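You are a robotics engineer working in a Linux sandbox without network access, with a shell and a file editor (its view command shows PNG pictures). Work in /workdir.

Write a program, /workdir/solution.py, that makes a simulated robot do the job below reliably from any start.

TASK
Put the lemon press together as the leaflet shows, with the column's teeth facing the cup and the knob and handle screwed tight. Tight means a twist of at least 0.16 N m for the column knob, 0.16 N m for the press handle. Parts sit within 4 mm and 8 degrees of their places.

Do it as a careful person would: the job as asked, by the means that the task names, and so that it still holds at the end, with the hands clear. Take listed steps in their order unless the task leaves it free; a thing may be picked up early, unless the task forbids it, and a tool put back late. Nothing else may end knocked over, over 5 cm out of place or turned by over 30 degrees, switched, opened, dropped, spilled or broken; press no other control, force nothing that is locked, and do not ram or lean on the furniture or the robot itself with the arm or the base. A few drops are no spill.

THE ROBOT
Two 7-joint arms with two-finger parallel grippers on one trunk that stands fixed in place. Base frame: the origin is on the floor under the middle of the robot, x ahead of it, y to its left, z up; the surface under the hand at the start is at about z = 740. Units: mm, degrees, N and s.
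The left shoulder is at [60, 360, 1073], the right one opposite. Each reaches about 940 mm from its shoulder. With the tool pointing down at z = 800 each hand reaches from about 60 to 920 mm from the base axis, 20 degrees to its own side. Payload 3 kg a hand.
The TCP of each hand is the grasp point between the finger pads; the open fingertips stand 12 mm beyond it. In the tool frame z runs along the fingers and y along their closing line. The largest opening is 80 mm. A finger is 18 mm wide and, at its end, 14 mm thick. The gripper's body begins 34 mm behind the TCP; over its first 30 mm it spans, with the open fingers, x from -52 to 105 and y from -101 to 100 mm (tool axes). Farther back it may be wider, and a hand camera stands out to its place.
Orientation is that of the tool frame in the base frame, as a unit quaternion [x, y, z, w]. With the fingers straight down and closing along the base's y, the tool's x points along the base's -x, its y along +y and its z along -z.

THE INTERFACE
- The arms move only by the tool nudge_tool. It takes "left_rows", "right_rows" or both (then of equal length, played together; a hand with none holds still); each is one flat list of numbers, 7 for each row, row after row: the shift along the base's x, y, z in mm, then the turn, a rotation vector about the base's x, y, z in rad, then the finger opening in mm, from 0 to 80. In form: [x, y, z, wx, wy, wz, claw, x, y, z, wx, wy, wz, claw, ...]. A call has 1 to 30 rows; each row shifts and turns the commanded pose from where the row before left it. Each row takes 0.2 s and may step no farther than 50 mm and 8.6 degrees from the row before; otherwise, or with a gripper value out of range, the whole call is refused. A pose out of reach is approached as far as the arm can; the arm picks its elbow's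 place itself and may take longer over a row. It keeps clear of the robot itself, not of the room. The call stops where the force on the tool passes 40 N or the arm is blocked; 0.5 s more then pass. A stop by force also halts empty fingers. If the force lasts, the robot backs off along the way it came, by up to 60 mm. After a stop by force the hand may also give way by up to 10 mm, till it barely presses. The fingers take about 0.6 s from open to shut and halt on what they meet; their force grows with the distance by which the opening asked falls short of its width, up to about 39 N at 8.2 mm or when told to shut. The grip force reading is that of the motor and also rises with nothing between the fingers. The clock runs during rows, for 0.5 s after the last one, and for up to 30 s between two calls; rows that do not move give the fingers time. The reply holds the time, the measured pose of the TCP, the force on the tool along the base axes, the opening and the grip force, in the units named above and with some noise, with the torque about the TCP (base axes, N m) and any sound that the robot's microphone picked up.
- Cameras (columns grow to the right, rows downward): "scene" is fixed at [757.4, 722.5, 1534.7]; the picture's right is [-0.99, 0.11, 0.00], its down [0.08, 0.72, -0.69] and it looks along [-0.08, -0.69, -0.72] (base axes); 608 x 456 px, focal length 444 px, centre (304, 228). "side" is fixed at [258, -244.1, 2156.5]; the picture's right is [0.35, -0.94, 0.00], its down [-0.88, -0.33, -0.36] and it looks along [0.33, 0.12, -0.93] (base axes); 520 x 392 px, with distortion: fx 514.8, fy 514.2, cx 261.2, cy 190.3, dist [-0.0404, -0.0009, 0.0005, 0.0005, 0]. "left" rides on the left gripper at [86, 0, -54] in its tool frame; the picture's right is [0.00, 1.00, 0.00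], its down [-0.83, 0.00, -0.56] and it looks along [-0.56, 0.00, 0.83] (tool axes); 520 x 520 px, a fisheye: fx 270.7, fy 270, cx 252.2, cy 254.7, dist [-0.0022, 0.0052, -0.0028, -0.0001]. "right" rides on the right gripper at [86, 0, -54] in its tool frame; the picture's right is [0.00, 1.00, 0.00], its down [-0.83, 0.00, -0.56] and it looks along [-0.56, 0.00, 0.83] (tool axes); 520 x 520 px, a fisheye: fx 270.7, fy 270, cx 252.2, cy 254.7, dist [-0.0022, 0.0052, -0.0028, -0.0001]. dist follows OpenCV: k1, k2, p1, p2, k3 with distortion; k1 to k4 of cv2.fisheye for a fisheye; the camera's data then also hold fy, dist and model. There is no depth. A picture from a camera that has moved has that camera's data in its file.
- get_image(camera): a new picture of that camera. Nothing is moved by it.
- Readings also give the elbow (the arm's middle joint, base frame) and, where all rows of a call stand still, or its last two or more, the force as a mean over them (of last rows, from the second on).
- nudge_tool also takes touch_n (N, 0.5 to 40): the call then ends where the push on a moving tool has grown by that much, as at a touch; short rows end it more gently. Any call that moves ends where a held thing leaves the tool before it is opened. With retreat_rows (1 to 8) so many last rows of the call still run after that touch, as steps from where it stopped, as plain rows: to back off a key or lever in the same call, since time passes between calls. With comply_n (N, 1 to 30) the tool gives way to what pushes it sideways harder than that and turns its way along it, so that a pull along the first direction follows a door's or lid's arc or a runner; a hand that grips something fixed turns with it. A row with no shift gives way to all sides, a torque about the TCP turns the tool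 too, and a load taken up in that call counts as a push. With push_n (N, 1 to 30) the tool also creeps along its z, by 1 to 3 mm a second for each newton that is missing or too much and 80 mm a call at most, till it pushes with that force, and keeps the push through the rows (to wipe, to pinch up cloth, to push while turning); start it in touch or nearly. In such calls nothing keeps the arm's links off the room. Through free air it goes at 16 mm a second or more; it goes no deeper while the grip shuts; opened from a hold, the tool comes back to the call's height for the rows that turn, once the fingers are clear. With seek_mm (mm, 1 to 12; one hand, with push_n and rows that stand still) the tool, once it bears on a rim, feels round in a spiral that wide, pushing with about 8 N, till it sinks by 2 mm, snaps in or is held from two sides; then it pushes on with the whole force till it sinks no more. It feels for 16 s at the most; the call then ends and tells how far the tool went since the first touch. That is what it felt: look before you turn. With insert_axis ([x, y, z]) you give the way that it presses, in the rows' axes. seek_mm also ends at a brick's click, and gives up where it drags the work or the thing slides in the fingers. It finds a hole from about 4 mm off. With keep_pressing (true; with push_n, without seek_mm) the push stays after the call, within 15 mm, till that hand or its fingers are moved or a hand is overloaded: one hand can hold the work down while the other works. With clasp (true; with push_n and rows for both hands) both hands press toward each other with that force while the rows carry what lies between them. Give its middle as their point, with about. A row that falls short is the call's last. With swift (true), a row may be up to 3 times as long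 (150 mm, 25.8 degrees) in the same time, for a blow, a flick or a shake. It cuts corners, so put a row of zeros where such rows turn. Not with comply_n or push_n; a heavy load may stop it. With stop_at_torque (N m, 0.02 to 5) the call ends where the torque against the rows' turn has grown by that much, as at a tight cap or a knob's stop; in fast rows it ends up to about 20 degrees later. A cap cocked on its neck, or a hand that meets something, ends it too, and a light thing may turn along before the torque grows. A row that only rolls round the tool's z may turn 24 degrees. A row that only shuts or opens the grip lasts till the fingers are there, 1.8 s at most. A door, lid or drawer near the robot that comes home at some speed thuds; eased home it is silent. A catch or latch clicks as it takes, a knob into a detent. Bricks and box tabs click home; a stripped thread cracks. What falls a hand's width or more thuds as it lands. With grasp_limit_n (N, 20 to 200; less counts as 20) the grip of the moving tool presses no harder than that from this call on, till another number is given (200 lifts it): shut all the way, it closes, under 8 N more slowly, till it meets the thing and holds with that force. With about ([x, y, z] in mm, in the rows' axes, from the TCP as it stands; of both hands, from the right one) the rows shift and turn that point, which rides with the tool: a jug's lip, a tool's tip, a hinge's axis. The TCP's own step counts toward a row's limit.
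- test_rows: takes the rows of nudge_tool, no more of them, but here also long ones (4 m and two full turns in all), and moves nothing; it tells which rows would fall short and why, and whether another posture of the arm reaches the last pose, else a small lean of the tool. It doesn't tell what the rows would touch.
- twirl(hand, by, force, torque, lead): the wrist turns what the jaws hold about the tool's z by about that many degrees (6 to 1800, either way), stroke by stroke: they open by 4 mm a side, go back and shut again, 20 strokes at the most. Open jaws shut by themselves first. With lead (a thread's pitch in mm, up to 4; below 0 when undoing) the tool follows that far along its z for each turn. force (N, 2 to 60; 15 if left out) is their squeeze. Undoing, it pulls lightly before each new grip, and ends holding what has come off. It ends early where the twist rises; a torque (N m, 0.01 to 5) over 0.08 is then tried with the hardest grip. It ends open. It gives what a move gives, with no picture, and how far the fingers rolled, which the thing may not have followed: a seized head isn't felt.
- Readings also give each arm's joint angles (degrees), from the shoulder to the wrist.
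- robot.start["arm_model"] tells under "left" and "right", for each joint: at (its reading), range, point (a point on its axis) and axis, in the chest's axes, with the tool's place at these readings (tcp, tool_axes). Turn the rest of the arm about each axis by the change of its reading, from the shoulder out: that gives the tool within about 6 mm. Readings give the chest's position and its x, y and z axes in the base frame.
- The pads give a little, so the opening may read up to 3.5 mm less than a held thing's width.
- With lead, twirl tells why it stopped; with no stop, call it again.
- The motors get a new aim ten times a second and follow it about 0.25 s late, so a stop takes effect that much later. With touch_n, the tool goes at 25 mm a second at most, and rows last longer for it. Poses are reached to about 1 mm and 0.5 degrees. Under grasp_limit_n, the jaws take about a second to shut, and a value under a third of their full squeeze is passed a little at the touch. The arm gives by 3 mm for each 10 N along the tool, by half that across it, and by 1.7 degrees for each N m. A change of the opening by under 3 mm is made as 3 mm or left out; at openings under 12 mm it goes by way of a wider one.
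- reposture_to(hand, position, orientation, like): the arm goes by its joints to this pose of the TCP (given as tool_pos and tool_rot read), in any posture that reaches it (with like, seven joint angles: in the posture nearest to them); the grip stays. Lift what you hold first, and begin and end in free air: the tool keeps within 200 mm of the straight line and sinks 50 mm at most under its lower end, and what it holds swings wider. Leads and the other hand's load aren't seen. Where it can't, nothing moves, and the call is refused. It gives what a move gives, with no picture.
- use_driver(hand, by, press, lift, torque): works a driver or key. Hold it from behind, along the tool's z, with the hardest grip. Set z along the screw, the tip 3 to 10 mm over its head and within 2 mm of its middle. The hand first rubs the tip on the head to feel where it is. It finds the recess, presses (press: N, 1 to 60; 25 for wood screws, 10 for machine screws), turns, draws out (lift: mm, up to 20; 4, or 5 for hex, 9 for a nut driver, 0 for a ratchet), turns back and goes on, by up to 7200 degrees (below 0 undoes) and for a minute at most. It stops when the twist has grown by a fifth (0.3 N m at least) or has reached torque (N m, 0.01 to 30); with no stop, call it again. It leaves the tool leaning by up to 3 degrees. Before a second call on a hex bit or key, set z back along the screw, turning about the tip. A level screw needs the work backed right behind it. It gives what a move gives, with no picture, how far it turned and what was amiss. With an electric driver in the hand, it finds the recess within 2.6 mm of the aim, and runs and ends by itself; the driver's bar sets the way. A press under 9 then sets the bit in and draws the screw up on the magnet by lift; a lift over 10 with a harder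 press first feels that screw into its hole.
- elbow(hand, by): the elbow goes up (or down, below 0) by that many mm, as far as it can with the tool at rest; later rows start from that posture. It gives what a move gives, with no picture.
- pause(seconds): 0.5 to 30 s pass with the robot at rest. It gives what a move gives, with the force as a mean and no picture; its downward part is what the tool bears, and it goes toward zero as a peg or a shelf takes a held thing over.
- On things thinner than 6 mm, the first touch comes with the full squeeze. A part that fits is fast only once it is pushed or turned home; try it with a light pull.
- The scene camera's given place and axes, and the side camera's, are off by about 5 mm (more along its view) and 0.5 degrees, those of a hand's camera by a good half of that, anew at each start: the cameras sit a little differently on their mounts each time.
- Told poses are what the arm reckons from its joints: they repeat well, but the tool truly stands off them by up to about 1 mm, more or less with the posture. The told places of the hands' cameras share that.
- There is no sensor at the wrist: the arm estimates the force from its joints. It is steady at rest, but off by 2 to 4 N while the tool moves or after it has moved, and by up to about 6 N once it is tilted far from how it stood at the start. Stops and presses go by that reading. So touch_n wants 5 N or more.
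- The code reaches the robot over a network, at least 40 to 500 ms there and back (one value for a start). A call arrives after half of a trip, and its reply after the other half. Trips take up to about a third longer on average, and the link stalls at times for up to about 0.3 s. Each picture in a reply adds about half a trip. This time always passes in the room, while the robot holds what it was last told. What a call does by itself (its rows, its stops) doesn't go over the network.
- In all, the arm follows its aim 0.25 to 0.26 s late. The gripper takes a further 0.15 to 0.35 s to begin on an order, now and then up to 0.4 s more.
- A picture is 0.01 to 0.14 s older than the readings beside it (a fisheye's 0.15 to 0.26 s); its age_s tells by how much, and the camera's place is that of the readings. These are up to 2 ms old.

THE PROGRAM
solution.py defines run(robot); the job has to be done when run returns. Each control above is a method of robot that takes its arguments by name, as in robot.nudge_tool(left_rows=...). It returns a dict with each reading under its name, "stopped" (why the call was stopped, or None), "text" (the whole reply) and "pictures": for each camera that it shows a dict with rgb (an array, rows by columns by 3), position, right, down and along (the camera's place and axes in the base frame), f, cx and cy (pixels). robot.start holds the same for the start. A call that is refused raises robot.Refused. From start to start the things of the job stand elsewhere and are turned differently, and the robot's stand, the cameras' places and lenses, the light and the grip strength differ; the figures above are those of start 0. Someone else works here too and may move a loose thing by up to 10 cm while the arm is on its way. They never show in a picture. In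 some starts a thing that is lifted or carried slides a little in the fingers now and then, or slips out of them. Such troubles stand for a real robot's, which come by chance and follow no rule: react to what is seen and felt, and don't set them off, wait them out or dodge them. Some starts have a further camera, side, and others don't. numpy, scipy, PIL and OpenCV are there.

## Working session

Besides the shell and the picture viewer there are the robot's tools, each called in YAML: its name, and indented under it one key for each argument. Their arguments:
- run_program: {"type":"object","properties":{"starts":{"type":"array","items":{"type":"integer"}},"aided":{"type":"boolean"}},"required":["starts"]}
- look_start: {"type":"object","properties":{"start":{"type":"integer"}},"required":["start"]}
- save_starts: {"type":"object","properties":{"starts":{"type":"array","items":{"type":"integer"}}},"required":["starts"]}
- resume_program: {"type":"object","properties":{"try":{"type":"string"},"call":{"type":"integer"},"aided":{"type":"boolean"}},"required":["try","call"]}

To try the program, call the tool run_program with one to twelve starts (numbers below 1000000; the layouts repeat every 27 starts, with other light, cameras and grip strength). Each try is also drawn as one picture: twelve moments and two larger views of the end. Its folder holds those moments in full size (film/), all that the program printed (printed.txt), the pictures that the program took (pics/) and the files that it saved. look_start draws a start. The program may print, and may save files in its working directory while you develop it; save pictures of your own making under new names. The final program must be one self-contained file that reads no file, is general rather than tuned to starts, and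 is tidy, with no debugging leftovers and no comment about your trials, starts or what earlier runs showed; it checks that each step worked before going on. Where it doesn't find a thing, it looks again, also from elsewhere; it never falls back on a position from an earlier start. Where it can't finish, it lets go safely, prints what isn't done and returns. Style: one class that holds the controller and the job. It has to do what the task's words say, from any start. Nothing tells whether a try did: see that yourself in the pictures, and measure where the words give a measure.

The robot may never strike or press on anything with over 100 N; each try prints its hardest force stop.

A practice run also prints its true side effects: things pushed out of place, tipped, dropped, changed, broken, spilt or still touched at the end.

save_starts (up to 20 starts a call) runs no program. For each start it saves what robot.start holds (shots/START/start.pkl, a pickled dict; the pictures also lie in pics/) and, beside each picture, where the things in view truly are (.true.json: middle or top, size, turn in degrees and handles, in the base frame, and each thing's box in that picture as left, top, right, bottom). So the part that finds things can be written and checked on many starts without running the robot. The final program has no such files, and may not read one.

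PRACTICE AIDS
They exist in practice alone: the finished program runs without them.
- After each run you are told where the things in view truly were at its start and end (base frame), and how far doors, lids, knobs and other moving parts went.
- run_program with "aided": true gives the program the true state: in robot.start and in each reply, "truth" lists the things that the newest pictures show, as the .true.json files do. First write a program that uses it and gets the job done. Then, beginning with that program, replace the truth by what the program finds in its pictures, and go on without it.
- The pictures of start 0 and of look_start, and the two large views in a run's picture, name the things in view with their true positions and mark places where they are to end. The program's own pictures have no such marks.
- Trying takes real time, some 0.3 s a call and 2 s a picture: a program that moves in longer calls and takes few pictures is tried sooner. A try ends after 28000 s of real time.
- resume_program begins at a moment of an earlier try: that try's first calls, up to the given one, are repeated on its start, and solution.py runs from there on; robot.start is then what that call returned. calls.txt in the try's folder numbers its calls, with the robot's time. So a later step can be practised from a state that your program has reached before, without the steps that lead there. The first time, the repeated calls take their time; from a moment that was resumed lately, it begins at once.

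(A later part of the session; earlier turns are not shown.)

```bash
cd /workdir; cat src/50_plan.py; cat src/40_search.py
```

```text
# ---------------------------------------------------------------- reach and room

SHOULDERS = dict(left=np.array([60, 360, 1073]), right=np.array([60, -360, 1073]))
SIDE = dict(left=1, right=-1)
UPPER_ARM, FOREARM, ELBOW_WIDTH = 327, 393, 85
STRETCHED = 27                                                  # the elbow's reading at full reach
MARGINS = ((20, 12, 0.7), (12, 6, 2.0), (4, -2, np.inf))      # sideways, upward, and the cost of coming nearer
HAND_POINTS = cloud(HAND, 14)[0]
HAND_CORNERS = np.array([(106, 0, -40), (106, 0, -82), (-53, 0, -34), (0, 102, -34), (0, -102, -34)])
FINGERTIPS = np.array([(x, y, 12) for x in (-9, 9) for y in (-30, 30)])
BOWL = cloud(turned(PAPER, [(0, -60), (34, -50), (53, -28), (60, 0), (0, 0)], sides=12), 22)[0]


def posture(hand, tools):
    """The arm with its elbow up: the wrist's centre, its span from the shoulder, its bend, and its roll off centre."""
    axis = tools[..., :3, 2]
    flange = tools[..., :3, 3] - 207 * axis
    back = SHOULDERS[hand] - flange
    back = unit(back - axis * dot(back, axis)[..., None])
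    wrist = flange + 88 * back
    span, line = length(SHOULDERS[hand] - wrist), unit(SHOULDERS[hand] - wrist)
    cosine = np.minimum((span ** 2 + FOREARM ** 2 - UPPER_ARM ** 2) / (2 * span * FOREARM), 1)[..., None]
    forearm = cosine * line + np.sqrt(1 - cosine ** 2) * unit([0, 0, 1] - line * line[..., 2:])
    bend = np.degrees(np.arctan2(dot(forearm, back), -dot(forearm, axis)))
    roll = np.degrees(np.arctan2(dot(back, tools[..., :3, 1]), dot(back, tools[..., :3, 0])))
    return Record(wrist=wrist, span=span, forearm=forearm, inward=SIDE[hand] * np.cross(back, axis), bend=bend,
                  roll=wrapped(roll + 45 * SIDE[hand]))


def strain(hand, tools):
    """A cost that grows as the arm nears the end of its reach, of its wrist's bend or of its roll."""
    arm = posture(hand, tools)
    shares = np.array([ramp(arm.span, 665, 716), ramp(arm.bend, 20, -12), ramp(abs(arm.roll), 100, 152)])
    return np.where(shares.max(0) < 1, np.tensordot([3, 2, 2], shares ** 2, 1), np.inf)


def lowest(poses, points):
    return (poses[..., 2, :3] @ points.T).min(-1) + poses[..., 2, 3]


def reach_cost(hand, tools, rise):
    """The cost of coming down to these poses from a little higher up."""
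    cost = (strain(hand, tools) + strain(hand, shifted(tools, z=rise))) * 0.7 + lean_of(tools) / 40
    return np.where(lowest(tools, HAND_CORNERS) > TABLE + 2, cost, np.inf)


def forearm_points(hand, tools):
    """The underside of the wrist and the forearm, with the elbow up. They bulge towards the robot's middle."""
    arm = posture(hand, tools)
    return np.concatenate([(arm.wrist + along * arm.forearm + aside * arm.inward)[..., None, :] + BOWL
                           for along, aside in ((0, 0), (0, 72), (80, 70), (160, 45), (240, 0))], -2)


def body_points(hand, tools, gap):
    """Points on the fingers, on the hand and on the forearm."""
    return apply(tools, cloud(both_fingers(FINGER, gap), 6)[0]), apply(tools, HAND_POINTS), forearm_points(hand, tools)


def height_map(poses):
    heights = np.zeros(GRID.shape[:2], np.float32)
    for name, pose in poses.items():
        points = apply(pose, CLOUDS[name])
        np.maximum.at(heights, cells_of(points), points[:, 2].astype(np.float32))
    return heights


def widened(heights, margin):
    return cv2.dilate(heights, cv2.getStructuringElement(cv2.MORPH_ELLIPSE, (2 * round(margin / CELL) + 1,) * 2))


def covered(poses, margin):
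    """The cells that these things cover, or come within a margin of."""
    return widened(height_map(poses), margin) > 0


def lies_on(name, others, poses):
    own, under = (height_map({thing: poses[thing] for thing in things}) for things in ([name], others))
    return np.sum((own > under) & (under > 0)) > 3


def crowding(groups, heights):
    """A cost for each pose that grows as its groups of points come near the things of a height map."""
    cost = 0.0
    limits = [np.maximum(widened(heights, sideways) + upward, TABLE + 1) for sideways, upward, _ in MARGINS]
    for points in groups:
        cells = cells_of(points)
        for limit, (*_, price) in zip(limits, MARGINS):
            cost = cost + np.where(np.any(points[..., 2] < limit[cells], -1), price, 0)
    return cost


def room_about(points, taken):
    """For each group of points, how far it keeps from the cells that are taken."""
    return cv2.distanceTransform((~taken).astype(np.uint8), cv2.DIST_L2, 5)[cells_of(points)].min(-1) * CELL


def lattice(xs, ys, yaws):
    return np.array([standing(x, y, TABLE, yaw) for x in xs for y in ys for yaw in yaws])


def between(hand, start, goal, step, turn_step=7.0):
    """Evenly spaced poses from start to goal, turning the way round that the wrist allows."""
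    roll = posture(hand, goal).roll - posture(hand, start).roll
    yaw = roll + wrapped(yaw_of(goal @ inverse(start)) - roll)
    rest = turn_of(inverse(frame(turn=(0, 0, yaw)) @ start) @ goal)
    shift = (goal - start)[:3, 3]
    count = max(1, math.ceil(length(shift) / step), math.ceil((abs(yaw) + length(rest)) / turn_step))
    shares = np.linspace(0, 1, count + 1)
    way = np.array([frame(turn=(0, 0, share * yaw)) @ start @ frame(turn=share * rest) for share in shares])
    way[:, :3, 3] = start[:3, 3] + shares[:, None] * shift
    return way


def rows_along(way, gap):
    steps = [[*(b - a)[:3, 3], *np.radians(turn_of(b @ inverse(a))), gap] for a, b in zip(way, way[1:])]
    return [float(number) for step in steps for number in step]


# ---------------------------------------------------------------- the parts, in the leaflet's order

def grasps(point, yaws, most, least=0):
    """Tool poses in a part's frame: at this point, with these yaws, leaning so far about the fingers' closing line."""
    return np.array([standing(*point, yaw) @ DOWN @ frame(turn=(0, lean, 0))
                     for yaw in yaws for lean in range(-most, most + 1, 12) if abs(lean) >= least])


def on_axis(yaws, *spans):
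    """The same at several heights, each with its span of leans. Those of 72 degrees and more suit a lying part."""
    return np.concatenate([grasps((0, 0, height), yaws, most, least) for height, least, most in spans])


def part(width, holds, base=None, seat=(0, 0, 0), entry=0, slack=3, is_round=False, let_go=0, touch=7, spares=()):
    """How a part is handled.

    It is gripped across its width, in a spare hold only at need, and lowered onto its base. The seat is its place in
    the foot's frame. Entry and let_go are heights over the seat: where it meets its base, and where the hand is done
    lowering it, within slack.
    """
    return Record(width=width, opening=min(80, width + 22), holds=np.array([*holds, *spares]), base=base, entry=entry,
                  prices=np.repeat([0, 5], [len(holds), len(spares)]), seat=frame(seat), slack=slack, touch=touch,
                  is_round=is_round, let_go=let_go)


ANY_YAW, SQUARE, ALONG, ACROSS = range(0, 360, 15), range(0, 360, 90), (0, 180), (90, 270)
ON_THE_RING = np.concatenate([standing(0, -70, 0, yaw) @ grasps((41, 0, 14), ACROSS, 24)
                              for yaw in range(-210, 31, 15)])
ON_THE_RIM = np.concatenate([spin(yaw) @ grasps((37, 0, 42), ACROSS, 48) for yaw in range(45, 316, 9)])
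ON_THE_KNOB = np.concatenate([on_axis(ANY_YAW, (16, 0, 60), (9, 72, 120)),
                              grasps((0, 0, 8), ANY_YAW, 0) @ frame(turn=(0, 152, 0)) @ frame((0, 0, -7))])
PARTS = dict(
    foot=part(39.6, grasps((0, 0, 55), ALONG, 36), touch=24, spares=grasps((0, 0, 55), ACROSS, 36)),
    cup=part(54.5, on_axis(ANY_YAW, (40, 0, 72), (26, 72, 120), (12, 120, 180)), "foot", (0, -70, 12), 4, 2, True),
    column=part(17.8, on_axis(SQUARE, (176, 0, 72), (110, 72, 120), (55, 84, 108)), "foot", (0, 0, 12), 60),
    arm=part(10, ON_THE_RING, "column", (0, 0, 95), 119, 5),
    funnel=part(10.5, grasps((54, 0, 46), ALONG, 48), "arm", (0, -70, 72), 35, 5, spares=ON_THE_RIM),
    strainer=part(36, grasps((0, 0, 24), ANY_YAW, 48), "funnel", (0, -70, 110), 12, 5, True),
    spring=part(35, on_axis(ANY_YAW, (33, 0, 72), (18, 84, 120)), "column", (0, 0, 122), 92, 8, True, 19),
    head=part(17.8, grasps((0, -36, 37), ACROSS, 48), "column", (0, 0, 157), 57, 6),
    knob=part(29.5, ON_THE_KNOB, "column", (0, 0, 202), 12, 2, True, 8),
    handle=part(25.2, on_axis(ANY_YAW, (100, 0, 72), (80, 72, 120)), "head", (41, 0, 192), 12, 2.5, True, 5.5))
STEPS = list(PARTS)
SCREWED = ("knob", "handle")
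PLASTIC = ("foot", "arm", "head")
SELF_RIGHTING = ("cup", "spring", "knob")                       # squat enough to stand up when let go aslant
DETOUR = {**dict.fromkeys(PARTS, 12.0), "column": 25.0}         # the cost of setting a part down on the way
HARD, TOO_HARD = 7.0, 13.0                                      # costs of a grasp
FOOTPRINT = cloud(box(ORANGE, -60, 60, -130, 40, 0, 1), 14)[0]
LEDGES = dict(foot=14, block=36)                                # the heights at which a part may land on these
JOLTED = dict(                                                  # how a part may lie off its seat after a jolt
    funnel=[spin(yaw) for yaw in (-40, -27, -14, 14, 27, 40)],
    strainer=[spin(yaw) @ pose for yaw in range(0, 360, 24) for pose in (
        frame((-4, 0, 6), (0, 14, 0)), frame((12, 0, 11)), frame((20, 0, 11)), frame((28, 0, 11)),
        *(frame((0, 0, 24.5), (0, tilt, 0)) @ frame((0, 0, -18)) for tilt in (15, 26, 37)))])


def spins(name, pitch):
    """The turns about its own axis that leave a part as it is."""
    return np.array([spin(yaw) for yaw in range(0, 360 if PARTS[name].is_round else 1, pitch)])


def grounded(name, pose):
    """A part that is turned like this pose, on z = 0 and with its middle over the origin."""
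    points = apply(pose, CLOUDS[name])
    return shifted(pose, *-points[:, :2].mean(0), -points[:, 2].min())


def rests(name):
    """The ways in which a part may rest: upright, or on any side of its hull that is under its middle."""
    middle = CLOUDS[name].mean(0)
    planes = ConvexHull(SHAPES[name].faces.reshape(-1, 3)).equations
    downs, heights = planes[:, :3], -planes @ [*middle, 1]
    overhang = ((middle + downs * heights[:, None]) @ downs.T + planes[:, 3]).max(1)
    found = [np.array([0, 0, -1.0])]
    for down in downs[[index for index in np.argsort(heights) if overhang[index] < 0.3]]:
        down = np.array([length(down[:2]), 0, down[2]]) if PARTS[name].is_round else down
        if max(dot(down, other) for other in found) < 0.9:
            found.append(down)
    turns = [Rotation.align_vectors([[0, 0, -1]], [down])[0] for down in found[1:]]
    return [np.eye(4)] + [grounded(name, frame(turn=turn.as_rotvec(degrees=True))) for turn in turns]


def propped_rests(name):
    """The ways in which it may rest on something low: wholly, or with one side."""
    tilts = [frame(turn=(0, tilt, 0)) for tilt in (-20, 20)]
    tilts += [] if PARTS[name].is_round else [frame(turn=(tilt, 0, 0)) for tilt in (-20, 20)]
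    return [pose for rest in rests(name)
            for pose in (shifted(rest, z=6), *(grounded(name, tilt @ rest) for tilt in tilts))]


def stances(name, pose):
    """The ways in which a part may be set down: upright and, if it has fallen over, also part of the way up."""
    tilt = tilt_of(pose)
    if tilt < 45:
        return np.eye(4)[None]
    if tilt > 170 and name in SELF_RIGHTING:                    # on its head, it can be tipped to any side
        return np.array([grounded(name, frame(turn=(0, left, 0)) @ turn)
                         for left in (105, 90) for turn in spins(name, 30)])
    lying = spin(-math.degrees(math.atan2(pose[1, 2], pose[0, 2]))) @ pose
    tilts = (105, 90, 28) if name in SELF_RIGHTING else (90,) if name in IN_BLOCK else (tilt,)
    return np.array([np.eye(4)] + [grounded(name, frame(turn=(0, left - tilt, 0)) @ lying) for left in tilts])


def seat_of(name, poses):
    """Where a part belongs, going by the pose of its base."""
    spec = PARTS[name]
    return poses[spec.base] @ inverse(PARTS[spec.base].seat) @ spec.seat


def without(poses, *names):
    return {name: pose for name, pose in poses.items() if name not in names}


def cheapest(plans, at_most):
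    return min([at_most] + [plan.cost for plan in plans[:1]])

# ---------------------------------------------------------------- searching the table by colour

CELL, LAYER, LAYERS = 4.0, 8.0, 26
GRID = np.stack(np.meshgrid(np.arange(500, 1120, CELL), np.arange(-660, 700, CELL), indexing="ij"), -1)
ANYWHERE = np.ones(GRID.shape[:2], bool)


def grid_at(height):
    return np.dstack([GRID, np.full(GRID.shape[:2], TABLE + height)])


def cells_of(points):
    cells = np.clip(np.rint((points[..., :2] - GRID[0, 0]) / CELL).astype(int), 0, np.array(GRID.shape[:2]) - 1)
    return cells[..., 0], cells[..., 1]


def tone_map(view):
    """How much each pixel looks like each tone, judged against the table's own colour; last, whether it counts."""
    own = np.zeros(view.rgb.shape[:2], np.uint8)
    outline = to_pixels(view, apply(view.tool, cloud(joined(PALM, both_fingers(FINGER, view.gap)), 3)[0]))
    columns, rows = outline[in_picture(view, outline, 0)].astype(int).T
    own[rows, columns] = 1
    free = 1.0 - cv2.dilate(own, np.ones((13, 13)))
    logs = np.log(cv2.blur(view.rgb, (2, 2)) + 4)
    table = to_pixels(view, grid_at(0)[15:95, 50:-50])
    counts = in_picture(view, table) & (sample(free, table) > 0.5)
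    red, green, blue = (logs - np.median(sample(logs, table)[counts], 0)).transpose(2, 0, 1)
    light = (red + green + blue) / 3
    orange, grey = ramp(red - green, 0.12, 0.3), ramp(blue - red, 0.15, 0.4)
    bare = (1 - orange) * (1 - grey) * ramp(light, -0.75, -0.45)
    tones = [orange, grey * ramp(light, 0.0, -0.35), grey * ramp(light, -0.7, -0.1), bare * ramp(light, 0.05, 0.3),
             grey * ramp(light, -0.1, 0.3), bare, np.ones_like(bare)]
    return (np.dstack(tones) * free[..., None]).astype(np.float32)


def tone_volume(views, ground=ANYWHERE, count=LAYERS):
    """For each tone, layer and cell, how well the views that see it against this ground agree on that tone."""
    maps = [tone_map(view) for view in views]
    layers = []
    for height in np.arange(count) * LAYER:
        seen = []
        for view, tones in zip(views, maps):
            pixels, eye = to_pixels(view, grid_at(height)), view.eye[:2, 3]
            behind = eye + (GRID - eye) / (1 - height / (view.eye[2, 3] - TABLE))
            weight = ramp(length(GRID - eye), 750, 250) * in_picture(view, pixels) * ground[cells_of(behind)]
            seen.append((sample(tones, pixels) * weight[..., None]).astype(np.float32))
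        total = sum(seen)
        agreed = total[..., :-1] / (total[..., -1:] + 0.1 + 0.5 * (ground is not ANYWHERE))
        agreed[..., BARE] = np.sqrt(agreed[..., BARE])
        layers.append(agreed)
    return np.ascontiguousarray(np.transpose(layers, (3, 0, 1, 2)))


def table_top(views):
    """The cells of the grid that lie on the table."""
    bare = tone_volume(views, count=1)[BARE, 0] > 0.85
    bare = cv2.erode(bare.astype(np.uint8), np.ones((3, 3)))
    outlines = cv2.findContours(bare, cv2.RETR_EXTERNAL, cv2.CHAIN_APPROX_SIMPLE)[0]
    corners = cv2.boxPoints(cv2.minAreaRect(max(outlines, key=cv2.contourArea)))
    return cv2.fillConvexPoly(bare * 0, np.rint(corners).astype(np.int32), 1) > 0


def top_view(shape):
    """What a shape shows from above: for each tone some points, with bare table round about."""
    points, tones = cloud(shape, 2)
    order = np.argsort(-points[:, 2])
    cells, first = np.unique(np.rint(points[order, :2] / 3).astype(int), axis=0, return_index=True)
    points, tones = points[order[first]], tones[order[first]]
    corner = cells.min(0) - 6
    covered = np.zeros(np.ptp(cells, axis=0) + 13, np.uint8)
    covered[tuple((cells - corner).T)] = 1
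    distance = cv2.distanceTransform(1 - covered, cv2.DIST_L2, 3)
    rim = (np.argwhere((distance > 1.5) & (distance < 3.5)) + corner) * 3.0
    groups = {tone: points[(tones == tone) & (points[:, 2] < (LAYERS - 1) * LAYER)] for tone in set(tones)}
    groups[BARE] = np.c_[rim, np.zeros(len(rim))]
    random = np.random.default_rng(0)
    return {tone: random.permutation(group)[:90] for tone, group in groups.items() if len(group) > 8}


def likely_places(volume, shape, yaws, free, count):
    """The poses on the free part of the table at which the colours suit the shape best."""
    groups = top_view(shape)
    margin = int(max(length(group[:, :2]).max() for group in groups.values()) / CELL) + 2
    border = (0, 0), (margin, margin), (margin, margin)
    padded = {tone: np.pad(volume[tone] * (free | (tone == BARE)), border) for tone in groups}
    rows, columns = free.shape
    scores = np.ones((len(yaws), rows, columns), np.float32)
    for score, yaw in zip(scores, yaws):
        for tone, group in groups.items():
            cells = np.rint(apply(spin(yaw), group) / [CELL, CELL, LAYER]).astype(int) + [margin, margin, 0]
            score *= sum(padded[tone][k, i:i + rows, j:j + columns] for i, j, k in cells) / len(cells)
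    places = []
    for _ in range(count):
        turn, i, j = np.unravel_index(scores.argmax(), scores.shape)
        places.append(standing(*GRID[i, j], TABLE, yaws[turn]))
        scores[abs(wrapped(yaws - yaws[turn])) < 45, max(i - 5, 0):i + 6, max(j - 5, 0):j + 6] = 0
    return places


def nearest(views, pose):
    """The four views that see a place on the table best."""
    return sorted(views, key=lambda view: length(view.eye[:3, 3] + 150 * view.eye[:3, 2] - pose[:3, 3]))[:4]
```

```bash
cd /workdir; cat src/20_shapes.py src/25_consts.py; cat lg.sh at.sh; cat dev/hook.py; ls runs | tail -14
```

```text
def cloud(shape, pitch):
    """Points all over a shape, about a pitch apart, and their tones."""
    a, b, c = shape.faces.transpose(1, 0, 2)
    areas = length(np.cross(b - a, c - a))
    random = np.random.default_rng(0)
    index = random.choice(len(areas), int(3 * areas.sum() / pitch ** 2), p=areas / areas.sum())
    points = np.einsum("ni,nij->nj", random.dirichlet([1, 1, 1], len(index)), shape.faces[index])
    _, kept = np.unique(np.floor(points / pitch), axis=0, return_index=True)
    return points[kept], shape.face_tones[index][kept]


def both_fingers(finger, gap):
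    one = placed(finger, frame((0, gap / 2, 0)))
    return joined(one, placed(one, np.diag([1.0, -1.0, 1.0, 1.0])))


def sleeve(half, bottom, top):
    profile = [(half, bottom), (half, top - 1), (half - 1, top), (10.6, top), (9.4, top - 1), (9.4, bottom)]
    return squared(ORANGE, profile, corners=1.2)


def rod(tone, radius, bottom, top, at=(0, 0), sides=24):
    return turned(tone, [(0, bottom), (radius, bottom), (radius, top), (0, top)], at, sides)


TAB = box(DARK, 40, 63.7, -6.8, 6.8, 38.4, 48)                  # the funnel's
DOME = turned(STEEL, [(0, 2), (19.4, 2), (19.9, 12), (17.3, 21), (10, 29), (0, 36)])    # the strainer's

# Each part of the press stands on z = 0, turned as it is in the finished press: the cup to -y, the handle to +x.
SHAPES = dict(
    foot=joined(
        squared(ORANGE, [(0, 0), (59.5, 0), (59.5, 10), (57.5, 12), (0, 12)], (0, -45), 25, (18.8, 18.8, 42.6, 42.6)),
        sleeve(19.8, 12, 72),
        turned(ORANGE, [(32.8, 12), (32.8, 15.5), (28.4, 15.5), (28.4, 12)], (0, -70))),
    cup=turned(STEEL, [(0, 0), (26.8, 0), (27.6, 52), (27.4, 52), (26.4, 2), (0, 2)]),
    column=joined(box(STEEL, -8.8, 8.8, -8.8, 8.8, 0, 190), box(DARK, -13.8, 13.8, -13.8, 13.8, 76.5, 83),
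                  rod(STEEL, 3.7, 189, 202, sides=16)),
    arm=joined(sleeve(17.8, 0, 26), box(ORANGE, -11.8, 11.8, -28, -16, 0, 11.2),
               turned(ORANGE, [(46, 0), (46, 11.7), (35.9, 11.7), (35.9, 0)], (0, -70))),
    funnel=joined(
        turned(STEEL, [(0, 0), (13.8, 0), (13.8, 3.3), (35, 23), (35, 35.2), (41, 35.2), (41, 48.8), (40.4, 48.8),
                       (40.4, 38), (33.4, 38), (33.4, 23), (10, 4), (0, 4)]), TAB),
    strainer=turned(STEEL, [(0, 0), (37.2, 0), (37.2, 2), (19.4, 2), (19.9, 12), (17.3, 21), (10, 29), (0, 36)]),
    spring=turned(DARK, [(17.6, 1.5), (17.6, 33.7), (14.8, 33.7), (14.8, 1.5)]),
    head=joined(
        sleeve(18.6, 0, 33.8),
        squared(ORANGE, [(0, 23.8), (8.8, 23.8), (8.8, 34.3), (7.3, 35.8), (0, 35.8)], (0, -49.7), 23, 2),
        turned(STEEL, [(0, 0), (34.3, 0), (32.7, 9), (27.5, 18), (18.4, 25), (0, 28)], (0, -70)),
        placed(rod(ORANGE, 15, 17, 52.1), frame((0, 0, 16.8), (0, 90, 0))),
        rod(STEEL, 10, 28, 35, (41, 0), 16), rod(STEEL, 3.6, 34, 47, (41, 0), 16)),
    knob=turned(DARK, [(0, 0), (14.9, 0), (14.9, 15.8), (10.5, 20), (0, 20)]),
    handle=joined(
        turned(STEEL, [(0, 0), (9.5, 0), (9.5, 13.9), (4.9, 20.6), (4.9, 65), (0, 65)], sides=24),
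        turned(DARK, [(0, 62.6), (9.1, 62.6), (12.8, 66.8), (12.8, 111.2), (9.6, 115), (0, 115)])),
    block=box(WOOD, -75, 75, -40, 40, 0, 36),
    leaflet=placed(prism(PAPER, [(-94.4, 0), (96, 0), (80.7, 264.6)], -215, 215), frame(turn=[120 / math.sqrt(3)] * 3)))
PLAIN = dict(cup=rod(STEEL, 27.6, 0, 52), spring=rod(DARK, 17.6, 0, 34), foot=SHAPES["foot"])    # to seek by colour
CLOUDS = {name: cloud(shape, 3)[0] for name, shape in SHAPES.items()}
IN_BLOCK = dict(column=standing(-35, 0, 6, 90), handle=standing(40, 0, 36))

# The hand, in the tool frame.
FINGER = joined(box(DARK, -9, 9, 0, 14.5, -10, 12), box(PAPER, -10.5, 10.5, 8, 21, -20, -8),
                box(PAPER, -10.5, 10.5, 14, 27, -36, -18))
PALM = box(PAPER, -21, 21, -102, 102, -60, -34)
HAND = joined(PALM, box(PAPER, -32, 32, -104, 104, -115, -60), box(PAPER, -53, -20, -16, 16, -90, -34),
              box(DARK, 70, 106, -15, 15, -82, -40), box(DARK, 25, 80, -15, 15, -100, -55),
              box(PAPER, -45, 45, -88, 88, -200, -110))
FINGER_LINES = wire(
    [(8.68, 1.5, 8.95), (8.68, 14.4, 8.95), (8.68, 14.4, -5.5)], [(8.68, 9.39, 8.95), (8.68, 9.39, -6)],
    [(7, 7.99, -6.58), (-8.09, 7.99, -6.58), (-8.09, 1, -6.58)], [(9.75, 8.84, -9), (9.75, 17.15, -22)],
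    [(9.75, 15.78, -8), (9.75, 25.52, -23), (9.75, 25.5, -33)], [(-9.75, 9.04, -8), (-9.75, 13.78, -17)])
CAMERA_MOUNT = np.array([[0, -0.827, -0.5622, 86.5], [1, 0, 0, 0], [0, -0.5622, 0.827, -54.6], [0, 0, 0, 1]])
IMAGE_CIRCLE = 290
CREASE = math.cos(math.radians(50))
CLEAR_EDGE = 0.18
ORANGENESS = 0.25
TOOTH_PITCH = 6.0
#!/bin/bash
# lg.sh run from to [all]
d=$(ls -d /workdir/runs/*$1* | tail -1)
if [ -n "$4" ]; then awk -v a=$2 -v b=$3 '$1>=a && $1<=b' $d/log.txt; else awk -v a=$2 -v b=$3 '$1>=a && $1<=b' $d/log.txt | grep -v "\. nudge.*q7=[-0-9.]* *$" | grep -v "reposture\|repos \|park\|make_way\|let_go"; fi | sed 's/  */ /g; s/stopped in row/row/; s/the force on the tool changed by as much as was asked.*/TOUCH/; s/\(feasible \[<[^>]*>\).*\(= .*\)/\1 \2/' | sed "s/ E\[[^]]*\] Q\[[^]]*\]//" | cut -c1-${W:-200}
#!/bin/bash
# at.sh run pattern before after [all] [nth]
d=$(ls -d /workdir/runs/*$1* | tail -1)
n=$(grep "$2" $d/log.txt | sed -n "${6:-1}p" | awk '{print $1}')
/workdir/lg.sh $1 $((n-$3)) $((n+$4)) $5 | grep -v "feasible\|> p\|> lower\|hindr\|2 0.30 0.01"


# ================= DEV HOOK
import pickle as _pk, time as _time, traceback as _tb, copy as _copy
_NAMES=dict(foot='press foot',cup='juice cup',column='toothed column',arm='ring arm',funnel='juice funnel',strainer='strainer cone',spring='return spring',head='press head',knob='column knob',handle='press handle',block='drying block',leaflet='press leaflet')
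_OFF={'foot':(0,45),'arm':(0,49),'funnel':(-11.5,0),'head':(-10.5,43.5)}
_S=Record(f=None,depth=0,n=0,truth={},job=None,short=[])
def _log(t):
    if _S.f is None: _S.f=open('log.txt','w')
    _S.f.write(f"{_S.n:4d} {_S.job.readings['clock']:6.1f} "+'  '*_S.depth+t+'\n'); _S.f.flush()
def _p(p): return f"({p[0,3]:.1f},{p[1,3]:.1f},{p[2,3]:.1f} y{yaw_of(p):.1f} t{tilt_of(p):.1f})"
def _tp(p):
    q=p@inverse(DOWN); return f"({p[0,3]:.1f},{p[1,3]:.1f},{p[2,3]:.1f} y{yaw_of(q):.1f} t{tilt_of(q):.1f})"
def _a(a):
    if isinstance(a,np.ndarray): return (_p(a) if a[2,2]>0 else _tp(a)) if a.shape==(4,4) else 'arr'
    if isinstance(a,Record):
        if hasattr(a,'hold'): return f"<{a.name} {a.hand} cost {a.cost:.1f} goal{_p(a.goal)} hold{_tp(a.hold)}>"
        if hasattr(a,'rgb'): return f'v{a.id}'
        if hasattr(a,'match'): return f"m{a.match:.2f} s{a.seen:.2f}"+(_p(a.pose) if hasattr(a,'pose') else '')
        return 'rec'
    if isinstance(a,(list,tuple)): return '['+' '.join(_a(x) for x in a[:8])+']'
    if isinstance(a,dict): return 'dict'
    if isinstance(a,float): return f'{a:.2f}'
    return str(a)
def _err(n,p):
    t=_S.truth.get(_NAMES[n])
    if not t: return ''
    tp=standing(*t['centre'][:2],t['foot_top_z'][0],t['yaw'])@frame((*_OFF.get(n,(0,0)),0))
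    c=CLOUDS[n]; mid=apply(p,((c.min(0)+c.max(0))/2)[None])[0]; w=apply(p,c)
    e=mid-t['centre']
    return f" ERR({e[0]:.1f},{e[1]:.1f},{w[:,2].min()-t['foot_top_z'][0]:.1f} y{wrapped(yaw_of(p)-t['yaw']):.0f}) truetilt {t['tilt']} z{t['foot_top_z'][0]}"
def _wrap(name,quiet=False):
    if not hasattr(LemonPressJob,name): return
    f=getattr(LemonPressJob,name)
    def g(self,*a,**k):
        head=name+' '+' '.join(_a(x) for x in a)+' '.join(f' {x}={_a(y)}' for x,y in k.items())
        if not quiet: _log('> '+head)
        _S.depth+=1; t0=_time.process_time()
        try: r=f(self,*a,**k)
        except (InterruptedError,RuntimeError) as e:
            if not hasattr(e,'logged'): e.logged=1; _log(f'!! {e}'); _S.short.append(f'!!@{_S.n}')
            raise
        finally: _S.depth-=1
        extra=''
        if name in('locate','search') and a[0] in self.poses: extra=_p(self.poses[a[0]])+_err(a[0],self.poses[a[0]])
        if name=='locate_held' and self.held:
            p=self.tool(self.held.hand)@self.held.pose; extra=f"inhand {self.held.pose[:3,3].round(1)} world"+_p(p)+_err(self.held.name,p)
        if name=='take_stock': extra=' '.join(self.fitted)
        if name=='next_plan' and r and not r.base: _S.short.append(f"aside:{r.name}")
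        dt=_time.process_time()-t0
        _log(('' if quiet else '< ')+(head if quiet else name)+' = '+_a(r)+' '+extra+(f' cpu{dt:.0f}' if dt>3 else ''))
        return r
    setattr(LemonPressJob,name,g)
for _n in 'survey carry_out grasp lift lower screw_down unscrew let_go park watch take_stock'.split(): _wrap(_n)
for _n in 'locate locate_held search choose_site next_plan feasible hindrances find_on_press find_in_block'.split(): _wrap(_n,True)
_roll=LemonPressJob.roll
def _r(self,hand,axis,angle,*a):
    r=_roll(self,hand,axis,angle,*a); t=_S.truth.get(_NAMES[self.held.name])
    if angle==-2 and t: _log(f"stroke true {t['centre']} y{t['yaw']} t{t['tilt']}")
    return r
LemonPressJob.roll=_r
_fit=fit
def fit(sights,axes,spread,reach):
    r=_fit(sights,axes,spread,reach)
    if not _S.mute: m=inverse(axes)@r.motion@axes; _log(f"  fit m{r.match:.2f} s{r.seen:.2f} d{m[:3,3].round(1)} r{turn_of(m).round(1)}")
    return r
_S.mute=False
def _muted(name):
    f=getattr(LemonPressJob,name)
    def g(self,*a,**k):
        was=_S.mute; _S.mute=True
        try: return f(self,*a,**k)
        finally: _S.mute=was
    setattr(LemonPressJob,name,g)
_muted('search'); _muted('by_its_tab'); _muted('find_on_press')
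_S.was=None
def _jolt():
    J=_S.job
    if 'strainer' not in J.fitted or _NAMES['strainer'] not in _S.truth: _S.was=None; return
    f,t=_S.truth[_NAMES['funnel']],_S.truth[_NAMES['strainer']]; now=np.array([f['yaw'],t['yaw'],t['tilt']])
    if _S.was is not None and abs(wrapped(now-_S.was)).max()>4: m=f'JOLT@{_S.n}{wrapped(now-_S.was)}'; _S.short.append(m); _log(m)
    _S.was=now
class _Robot:
    def __init__(s,robot): s.r=robot; s.start=robot.start; s.Refused=robot.Refused
    def __getattr__(s,control):
        def g(**k):
            L=getattr(s.r,control)(**k); _S.n+=1
            for t in L.get('truth') or []: _S.truth[t['name']]=t
            _jolt()
            if control not in('get_image','test_rows'): _S.job.readings.update(L); _logcall(_S.job,control,k,L['stopped'],L)
            return L
        return g
def _logcall(self,control,k,r,L):
    if control!='get_image':
        h='left' if 'left_rows' in k or k.get('hand')=='left' else 'right' if 'right_rows' in k or k.get('hand')=='right' else (self.held.hand if self.held else 'left')
        o={x:y for x,y in k.items() if not x.endswith('_rows') and x!='hand'}
        sound=' '.join(l for l in L['text'].split('\n') if 'sound' in l or 'hear' in l)
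        _log(f". {control[:5]} {h[0]} {_tp(self.tool(h))} g{L[h+'_finger_gap']}/{L[h+'_grip_force']:.0f} F{L[h+'_wrist_force']} T{L[h+'_torque']} E{[int(x) for x in L[h+'_elbow'][1:]]} Q{[int(x) for x in L[h+'_joint angles'][:6]]} q7={L[h+'_joint angles'][6]} {o or ''} {'STOP '+r if r else ''} {sound}"+(' TXT '+L['text'].split('\n')[0] if control=='twirl' else ''))
        if r and 'as much as was asked' not in r and 'left the tool' not in r and control!='twirl': _S.short.append(f'STOP@{_S.n}:'+r.split('): ')[-1][:26])
_look=LemonPressJob.look
def _l(self,hand):
    v=_look(self,hand); v.id=_S.n
    _pk.dump(dict(view={**vars(v),'rgb':v.rgb.astype(np.uint8)},poses=self.poses,held=self.held,mounts=self.mounts,riders=self.riders,truth=dict(_S.truth),table=self.table,site=self.site,tries=self.tries,tightened=self.tightened,gaps=self.gaps),open(f'v{v.id:04d}.pkl','wb'))
    return v
LemonPressJob.look=_l
def run(robot):
    J=_S.job=LemonPressJob(_Robot(robot)); t0=_time.time()
    if 'PREP' in globals(): PREP(J)
    try: J.run()
    except Exception: print(_tb.format_exc()[-900:])
    bad=_S.short
    print(f"calls {_S.n} wall {_time.time()-t0:.0f}s",' | '.join(bad)[:700])
050_start118
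050_start119
051_start120
051_start121
051_start122
051_start123
051_start124
051_start125
051_start126
051_start127
051_start128
051_start129
051_start130
051_start131
```

```bash
cd /workdir; for s in 123 130 131 121; do echo == $s; grep "!!\|next_plan\|JOLT" runs/051_start$s/log.txt | cut -c1-200; cat runs/051_start$s/printed.txt | tail -3 | cut -c1-300; done; cat dev/x8.py
```

```text
== 123
  23   40.3 next_plan  = <head right cost 4.8 goal(705.0,-175.0,740.0 y-135.0 t0.0) hold(0.0,-36.0,37.0 y-90.0 t0.0)>  cpu26
  58  116.3 next_plan  = <foot left cost 7.3 goal(700.0,66.0,740.0 y-40.0 t0.0) hold(0.0,0.0,55.0 y-90.0 t36.0)> 
  98  176.9 next_plan  = <cup left cost 0.0 goal(657.4,15.8,753.4 y-40.2 t0.5) hold(0.0,0.0,40.0 y-75.0 t0.0)> 
 138  236.5 next_plan  = <column left cost 0.1 goal(702.0,69.2,753.1 y-40.0 t0.2) hold(0.0,0.0,176.0 y-90.0 t0.0)> 
 183  303.6 next_plan  = <arm left cost 1.1 goal(701.8,69.1,835.4 y-39.9 t0.4) hold(35.5,-90.5,14.0 y-120.0 t0.0)> 
 224  369.4 next_plan  = <funnel right cost 4.4 goal(656.9,16.3,811.6 y-40.3 t2.0) hold(54.0,-0.0,46.0 y-0.0 t12.0)> 
 268  430.9 next_plan  = <strainer right cost 3.4 goal(656.8,14.6,848.7 y5.7 t2.6) hold(0.0,0.0,24.0 y90.0 t12.0)> 
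 310  493.5 next_plan  = <spring left cost 6.9 goal(702.2,68.9,881.3 y-9.8 t0.5) hold(0.0,-0.0,33.0 y-30.0 t24.0)> 
 346  551.0 next_plan  = <head right cost 1.1 goal(701.0,67.8,897.4 y-39.4 t0.3) hold(0.0,-36.0,37.0 y90.0 t0.0)> 
 391  635.4 next_plan  = <knob left cost 1.5 goal(701.7,67.9,949.6 y35.5 t0.2) hold(-0.0,0.0,16.0 y-30.0 t0.0)> 
 413  687.9     !! the knob slipped out of the fingers
 446  741.8 next_plan  = <knob left cost 0.7 goal(702.9,67.1,949.7 y-9.4 t0.2) hold(0.0,0.0,16.0 y30.0 t0.0)> 
 647 1124.6 next_plan  = <handle left cost 0.4 goal(734.0,39.5,939.0 y-115.1 t2.0) hold(0.0,0.0,100.0 y105.0 t0.0)> 
 674 1184.1     !! the handle slipped out of the fingers
 707 1239.9 next_plan  = <handle left cost 1.4 goal(732.4,40.4,939.6 y-40.2 t1.8) hold(-0.0,0.0,100.0 y30.0 t0.0)> 
 728 1445.5       !! the handle slipped out of the fingers
 763 1503.6 next_plan  = <handle right cost 9.9 goal(730.0,-250.0,740.0 y60.0 t0.0) hold(-3.7,0.0,80.1 y180.0 t96.0)>  cpu3
 781 1559.5     !! the right hand was held up on its way
 782 1559.5 next_plan  = <handle right cost 8.9 goal(730.0,-250.0,740.0 y60.0 t0.0) hold(-3.6,0.0,80.3 y180.0 t96.1)> 
 793 1575.2     !! the right hand was held up on its way
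 794 1575.2 next_plan  = <handle right cost 11.8 goal(730.0,-250.0,740.0 y60.0 t0.0) hold(-3.6,0.0,80.3 y180.0 t96.1)> 
 797 1581.9     !! the right hand was held up on its way
 798 1581.9 next_plan  = <handle right cost 14.8 goal(730.0,-250.0,740.0 y60.0 t0.0) hold(-3.6,0.0,80.3 y180.0 t96.1)> 
 801 1589.0     !! the right hand was held up on its way
 802 1589.0 next_plan  = <handle right cost 17.8 goal(730.0,-250.0,740.0 y60.0 t0.0) hold(-3.6,0.0,80.3 y180.0 t96.1)> 
 805 1595.4     !! the right hand was held up on its way
 806 1595.4 next_plan  = <handle right cost 20.8 goal(730.0,-250.0,740.0 y60.0 t0.0) hold(-3.6,0.0,80.3 y180.0 t96.1)> 
 809 1602.7     !! the right hand was held up on its way
 810 1602.7 next_plan  = <handle right cost 23.8 goal(730.0,-250.0,740.0 y60.0 t0.0) hold(-3.6,0.0,80.3 y180.0 t96.1)> 
 813 1609.7     !! the right hand was held up on its way
 814 1609.7 next_plan  = <handle right cost 26.8 goal(730.0,-250.0,740.0 y60.0 t0.0) hold(-3.6,0.0,80.3 y180.0 t96.1)> 
 817 1616.4     !! the right hand was held up on its way
 818 1616.4 next_plan  = <handle right cost 29.8 goal(730.0,-250.0,740.0 y60.0 t0.0) hold(-3.6,0.0,80.3 y180.0 t96.1)>  cpu3
 821 1623.3     !! the right hand was held up on its way
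 822 1623.3 next_plan  = <handle right cost 32.8 goal(730.0,-250.0,740.0 y60.0 t0.0) hold(-3.6,0.0,80.3 y180.0 t96.1)>  cpu3
Looking again: the right hand was held up on its way.
Stopped: there is no way to fit the handle. Not fitted: handle.
calls 830 wall 2516s aside:head | aside:foot | DRILL column@152 | DRILL knob@408 | !!@413 | DRILL handle@665 | !!@674 | !!@728 | aside:handle | STOP@780:the arm was blocked (forea | !!@781 | aside:handle | STOP@792:the arm was blocked (forea | !!@793 | aside:handle | STOP@796:the arm was blocked (fo
== 130
  23   40.5 next_plan  = <foot left cost 0.0 goal(700.0,44.0,740.0 y-100.0 t0.0) hold(0.0,0.0,55.0 y-0.0 t0.0)>  cpu19
  51  106.7 next_plan  = <column left cost 1.7 goal(705.0,475.0,740.0 y0.0 t0.0) hold(-0.0,-0.0,176.0 y-90.0 t0.0)>  cpu4
  82  149.2 next_plan  = <handle left cost 3.2 goal(705.0,400.0,740.0 y-90.0 t0.0) hold(0.0,0.0,100.0 y-45.0 t12.0)>  cpu4
 109  189.7 next_plan  = <cup left cost 3.9 goal(632.0,55.6,752.9 y-9.9 t0.4) hold(0.0,0.0,40.0 y-165.0 t24.0)> 
 111  197.1       !! the cup is not where it was
 136  240.1 next_plan  = None  cpu4
 160  289.9 next_plan  = None  cpu4
 184  358.0 next_plan  = None  cpu4
Looking again: the cup is not where it was.
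Stopped: there is no way to fit the cup. Not fitted: cup, column, arm, funnel, strainer, spring, head, knob, handle.
calls 184 wall 1013s aside:foot | aside:column | aside:handle | !!@111
== 131
  23   37.0 next_plan  = <cup left cost 0.0 goal(684.3,-21.8,752.5 y-41.2 t0.0) hold(0.0,0.0,40.0 y60.0 t0.0)>  cpu20
  25   70.8       !! the cup is not where it was
  48  110.8 next_plan  = <cup left cost 0.0 goal(684.5,-21.5,752.7 y-41.4 t0.0) hold(0.0,0.0,40.0 y-105.0 t0.0)> 
  65  144.7     !! the cup slipped out of the fingers
  88  182.9 next_plan  = <cup left cost 0.0 goal(684.3,-21.6,752.7 y-26.3 t0.0) hold(-0.0,-0.0,40.0 y0.0 t0.0)> 
 104  217.8     !! the cup slipped out of the fingers
 127  256.7 next_plan  = <handle left cost 15.6 goal(630.0,125.0,740.0 y-60.0 t0.0) hold(-0.0,-8.9,100.0 y-90.0 t48.0)> 
 158  330.0 next_plan  = <column left cost 4.7 goal(730.0,350.0,740.0 y45.0 t0.0) hold(0.0,0.0,176.0 y180.0 t48.0)> 
 188  372.9 next_plan  = <cup left cost 4.1 goal(684.6,-21.5,752.5 y18.6 t0.0) hold(-0.0,-0.0,40.0 y-15.0 t36.0)> 
 196  388.1     !! the fingers missed the cup
 239  490.8 next_plan  = <column left cost 1.7 goal(705.0,400.0,740.0 y45.0 t0.0) hold(0.0,0.0,176.0 y-0.0 t0.0)>  cpu4
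 270  557.5 next_plan  = <cup left cost 6.1 goal(684.6,-21.0,752.7 y18.6 t0.0) hold(0.0,-0.0,40.0 y180.0 t60.0)> 
 273  563.4     !! the cup is not where it was
 316  666.6 next_plan  = <cup left cost 9.1 goal(684.4,-21.4,752.5 y33.6 t0.0) hold(0.0,0.0,40.0 y180.0 t60.0)> 
 319  701.1     !! the cup is not where it was
 362  807.0 next_plan  = <cup left cost 7.8 goal(684.5,-21.2,752.7 y48.5 t0.0) hold(0.0,0.0,40.0 y165.0 t60.0)> 
 366  842.9     !! the cup is not where it was
 409  946.5 next_plan  = <cup left cost 10.8 goal(684.6,-21.7,752.5 y33.6 t0.0) hold(0.0,-0.0,40.0 y165.0 t60.0)> 
 413  981.0     !! the cup is not where it was
 456 1082.6 next_plan  = <cup left cost 16.6 goal(684.6,-21.2,752.7 y18.6 t0.0) hold(0.0,0.0,40.0 y180.0 t60.0)> 
 459 1108.3     !! the cup is not where it was
 502 1209.8 next_plan  = <cup left cost 16.5 goal(684.5,-21.6,752.4 y33.7 t0.0) hold(0.0,0.0,40.0 y165.0 t60.0)> 
Looking again: the cup is not where it was.
Stopped: there is no way to fit the cup. Not fitted: cup, column, arm, funnel, strainer, spring, head, knob, handle.
calls 502 wall 3131s !!@25 | !!@65 | !!@104 | aside:handle | aside:column | !!@196 | aside:column | !!@273 | !!@319 | !!@366 | !!@413 | !!@459
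== 121
  23   35.5 next_plan  = <foot left cost 3.5 goal(700.0,22.0,740.0 y-100.0 t0.0) hold(0.0,0.0,55.0 y180.0 t12.0)>  cpu20
  25   70.0       !! the foot is not where it was
  48  108.6 next_plan  = <foot left cost 5.5 goal(700.0,22.0,740.0 y-100.0 t0.0) hold(-0.0,-0.0,55.0 y90.0 t0.0)> 
  74  157.0 next_plan  = <handle left cost 4.4 goal(655.0,450.0,740.0 y-90.0 t0.0) hold(0.0,0.0,100.0 y135.0 t12.0)>  cpu4
 105  200.1 next_plan  = <column left cost 3.8 goal(630.0,350.0,740.0 y0.0 t0.0) hold(0.0,0.0,176.0 y0.0 t0.0)>  cpu3
 133  237.5 next_plan  = <cup left cost 3.7 goal(633.9,33.6,753.3 y4.7 t0.6) hold(0.0,-0.0,40.0 y180.0 t36.0)> 
 178  300.5 next_plan  = <column left cost 0.3 goal(701.9,21.2,753.0 y-100.2 t0.1) hold(0.0,0.0,176.0 y-0.0 t0.0)> 
 199  328.9     !! the column slipped out of the fingers
 228  375.8 next_plan  = <arm left cost 0.9 goal(703.0,20.7,835.1 y-100.4 t0.3) hold(-35.5,-90.5,14.0 y-60.0 t0.0)> 
 244  426.4     !! the arm slipped out of the fingers
 274  474.8 next_plan  = <arm right cost 0.7 goal(703.4,20.2,834.9 y-100.1 t0.3) hold(-39.6,-80.6,14.0 y105.0 t0.0)> 
 292  528.8     !! the arm slipped out of the fingers
 322  576.8 next_plan  = <arm left cost 0.2 goal(703.0,20.2,835.0 y-100.2 t0.3) hold(-39.6,-80.6,14.0 y105.0 t0.0)> 
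 338  627.8     !! the arm slipped out of the fingers
 421  819.9   !! the cameras did not find the arm
Looking again: the arm slipped out of the fingers.
Stopped: the cameras did not find the arm. Not fitted: arm, funnel, strainer, spring, head, knob, handle.
calls 421 wall 3126s aside:foot | !!@25 | aside:foot | aside:handle | aside:column | DRILL cup@153 | DRILL column@194 | !!@199 | !!@244 | !!@292 | !!@338 | !!@421

# ===== recovery drill: open the fingers on purpose above the press
_DROP={}
def PREP(J):
    global _R
    r=_R=np.random.default_rng(int(abs(sum(J.robot.start['left_tool_pos'])*10+J.robot.start['pictures']['left']['rgb'].sum())))
    for n in r.choice(STEPS[1:],3,replace=False): _DROP[str(n)]=int(r.integers(0,4))
    print('drill',_DROP)
_follow=LemonPressJob.follow
def _f(self,hand,way,**o):
    h=self.held
    if h and h.name in _DROP and not o and self.gaps[hand]==0 and _tb.extract_stack()[-3].name not in('roll',) and self.base_is_ready(h.name) \
            and length((self.tool(hand)@h.pose-seat_of(h.name,self.poses))[:2,3])<70:
        if _DROP[h.name]>0: _DROP[h.name]-=1
        else:
            del _DROP[h.name]; way=list(way[:int(_R.integers(2,len(way)+1))][:24]); g=min(80,self.readings[hand+'_finger_gap']+12)
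            rows=np.array(rows_along(way+[way[-1]]*4,0.0)).reshape(-1,7); rows[max(len(way)-3,0):,6]=g
            self.call('nudge_tool',**{hand+'_rows':rows.ravel().tolist()})
            t=_tp(self.tool(hand)); _log(f'DRILL {h.name} {t}'); _S.short.append(f'DRILL {h.name}@{_S.n}')
            self.set_gap(hand,0)
            return self.move(hand,way[-1])
    return _follow(self,hand,way,**o)
LemonPressJob.follow=_f
```

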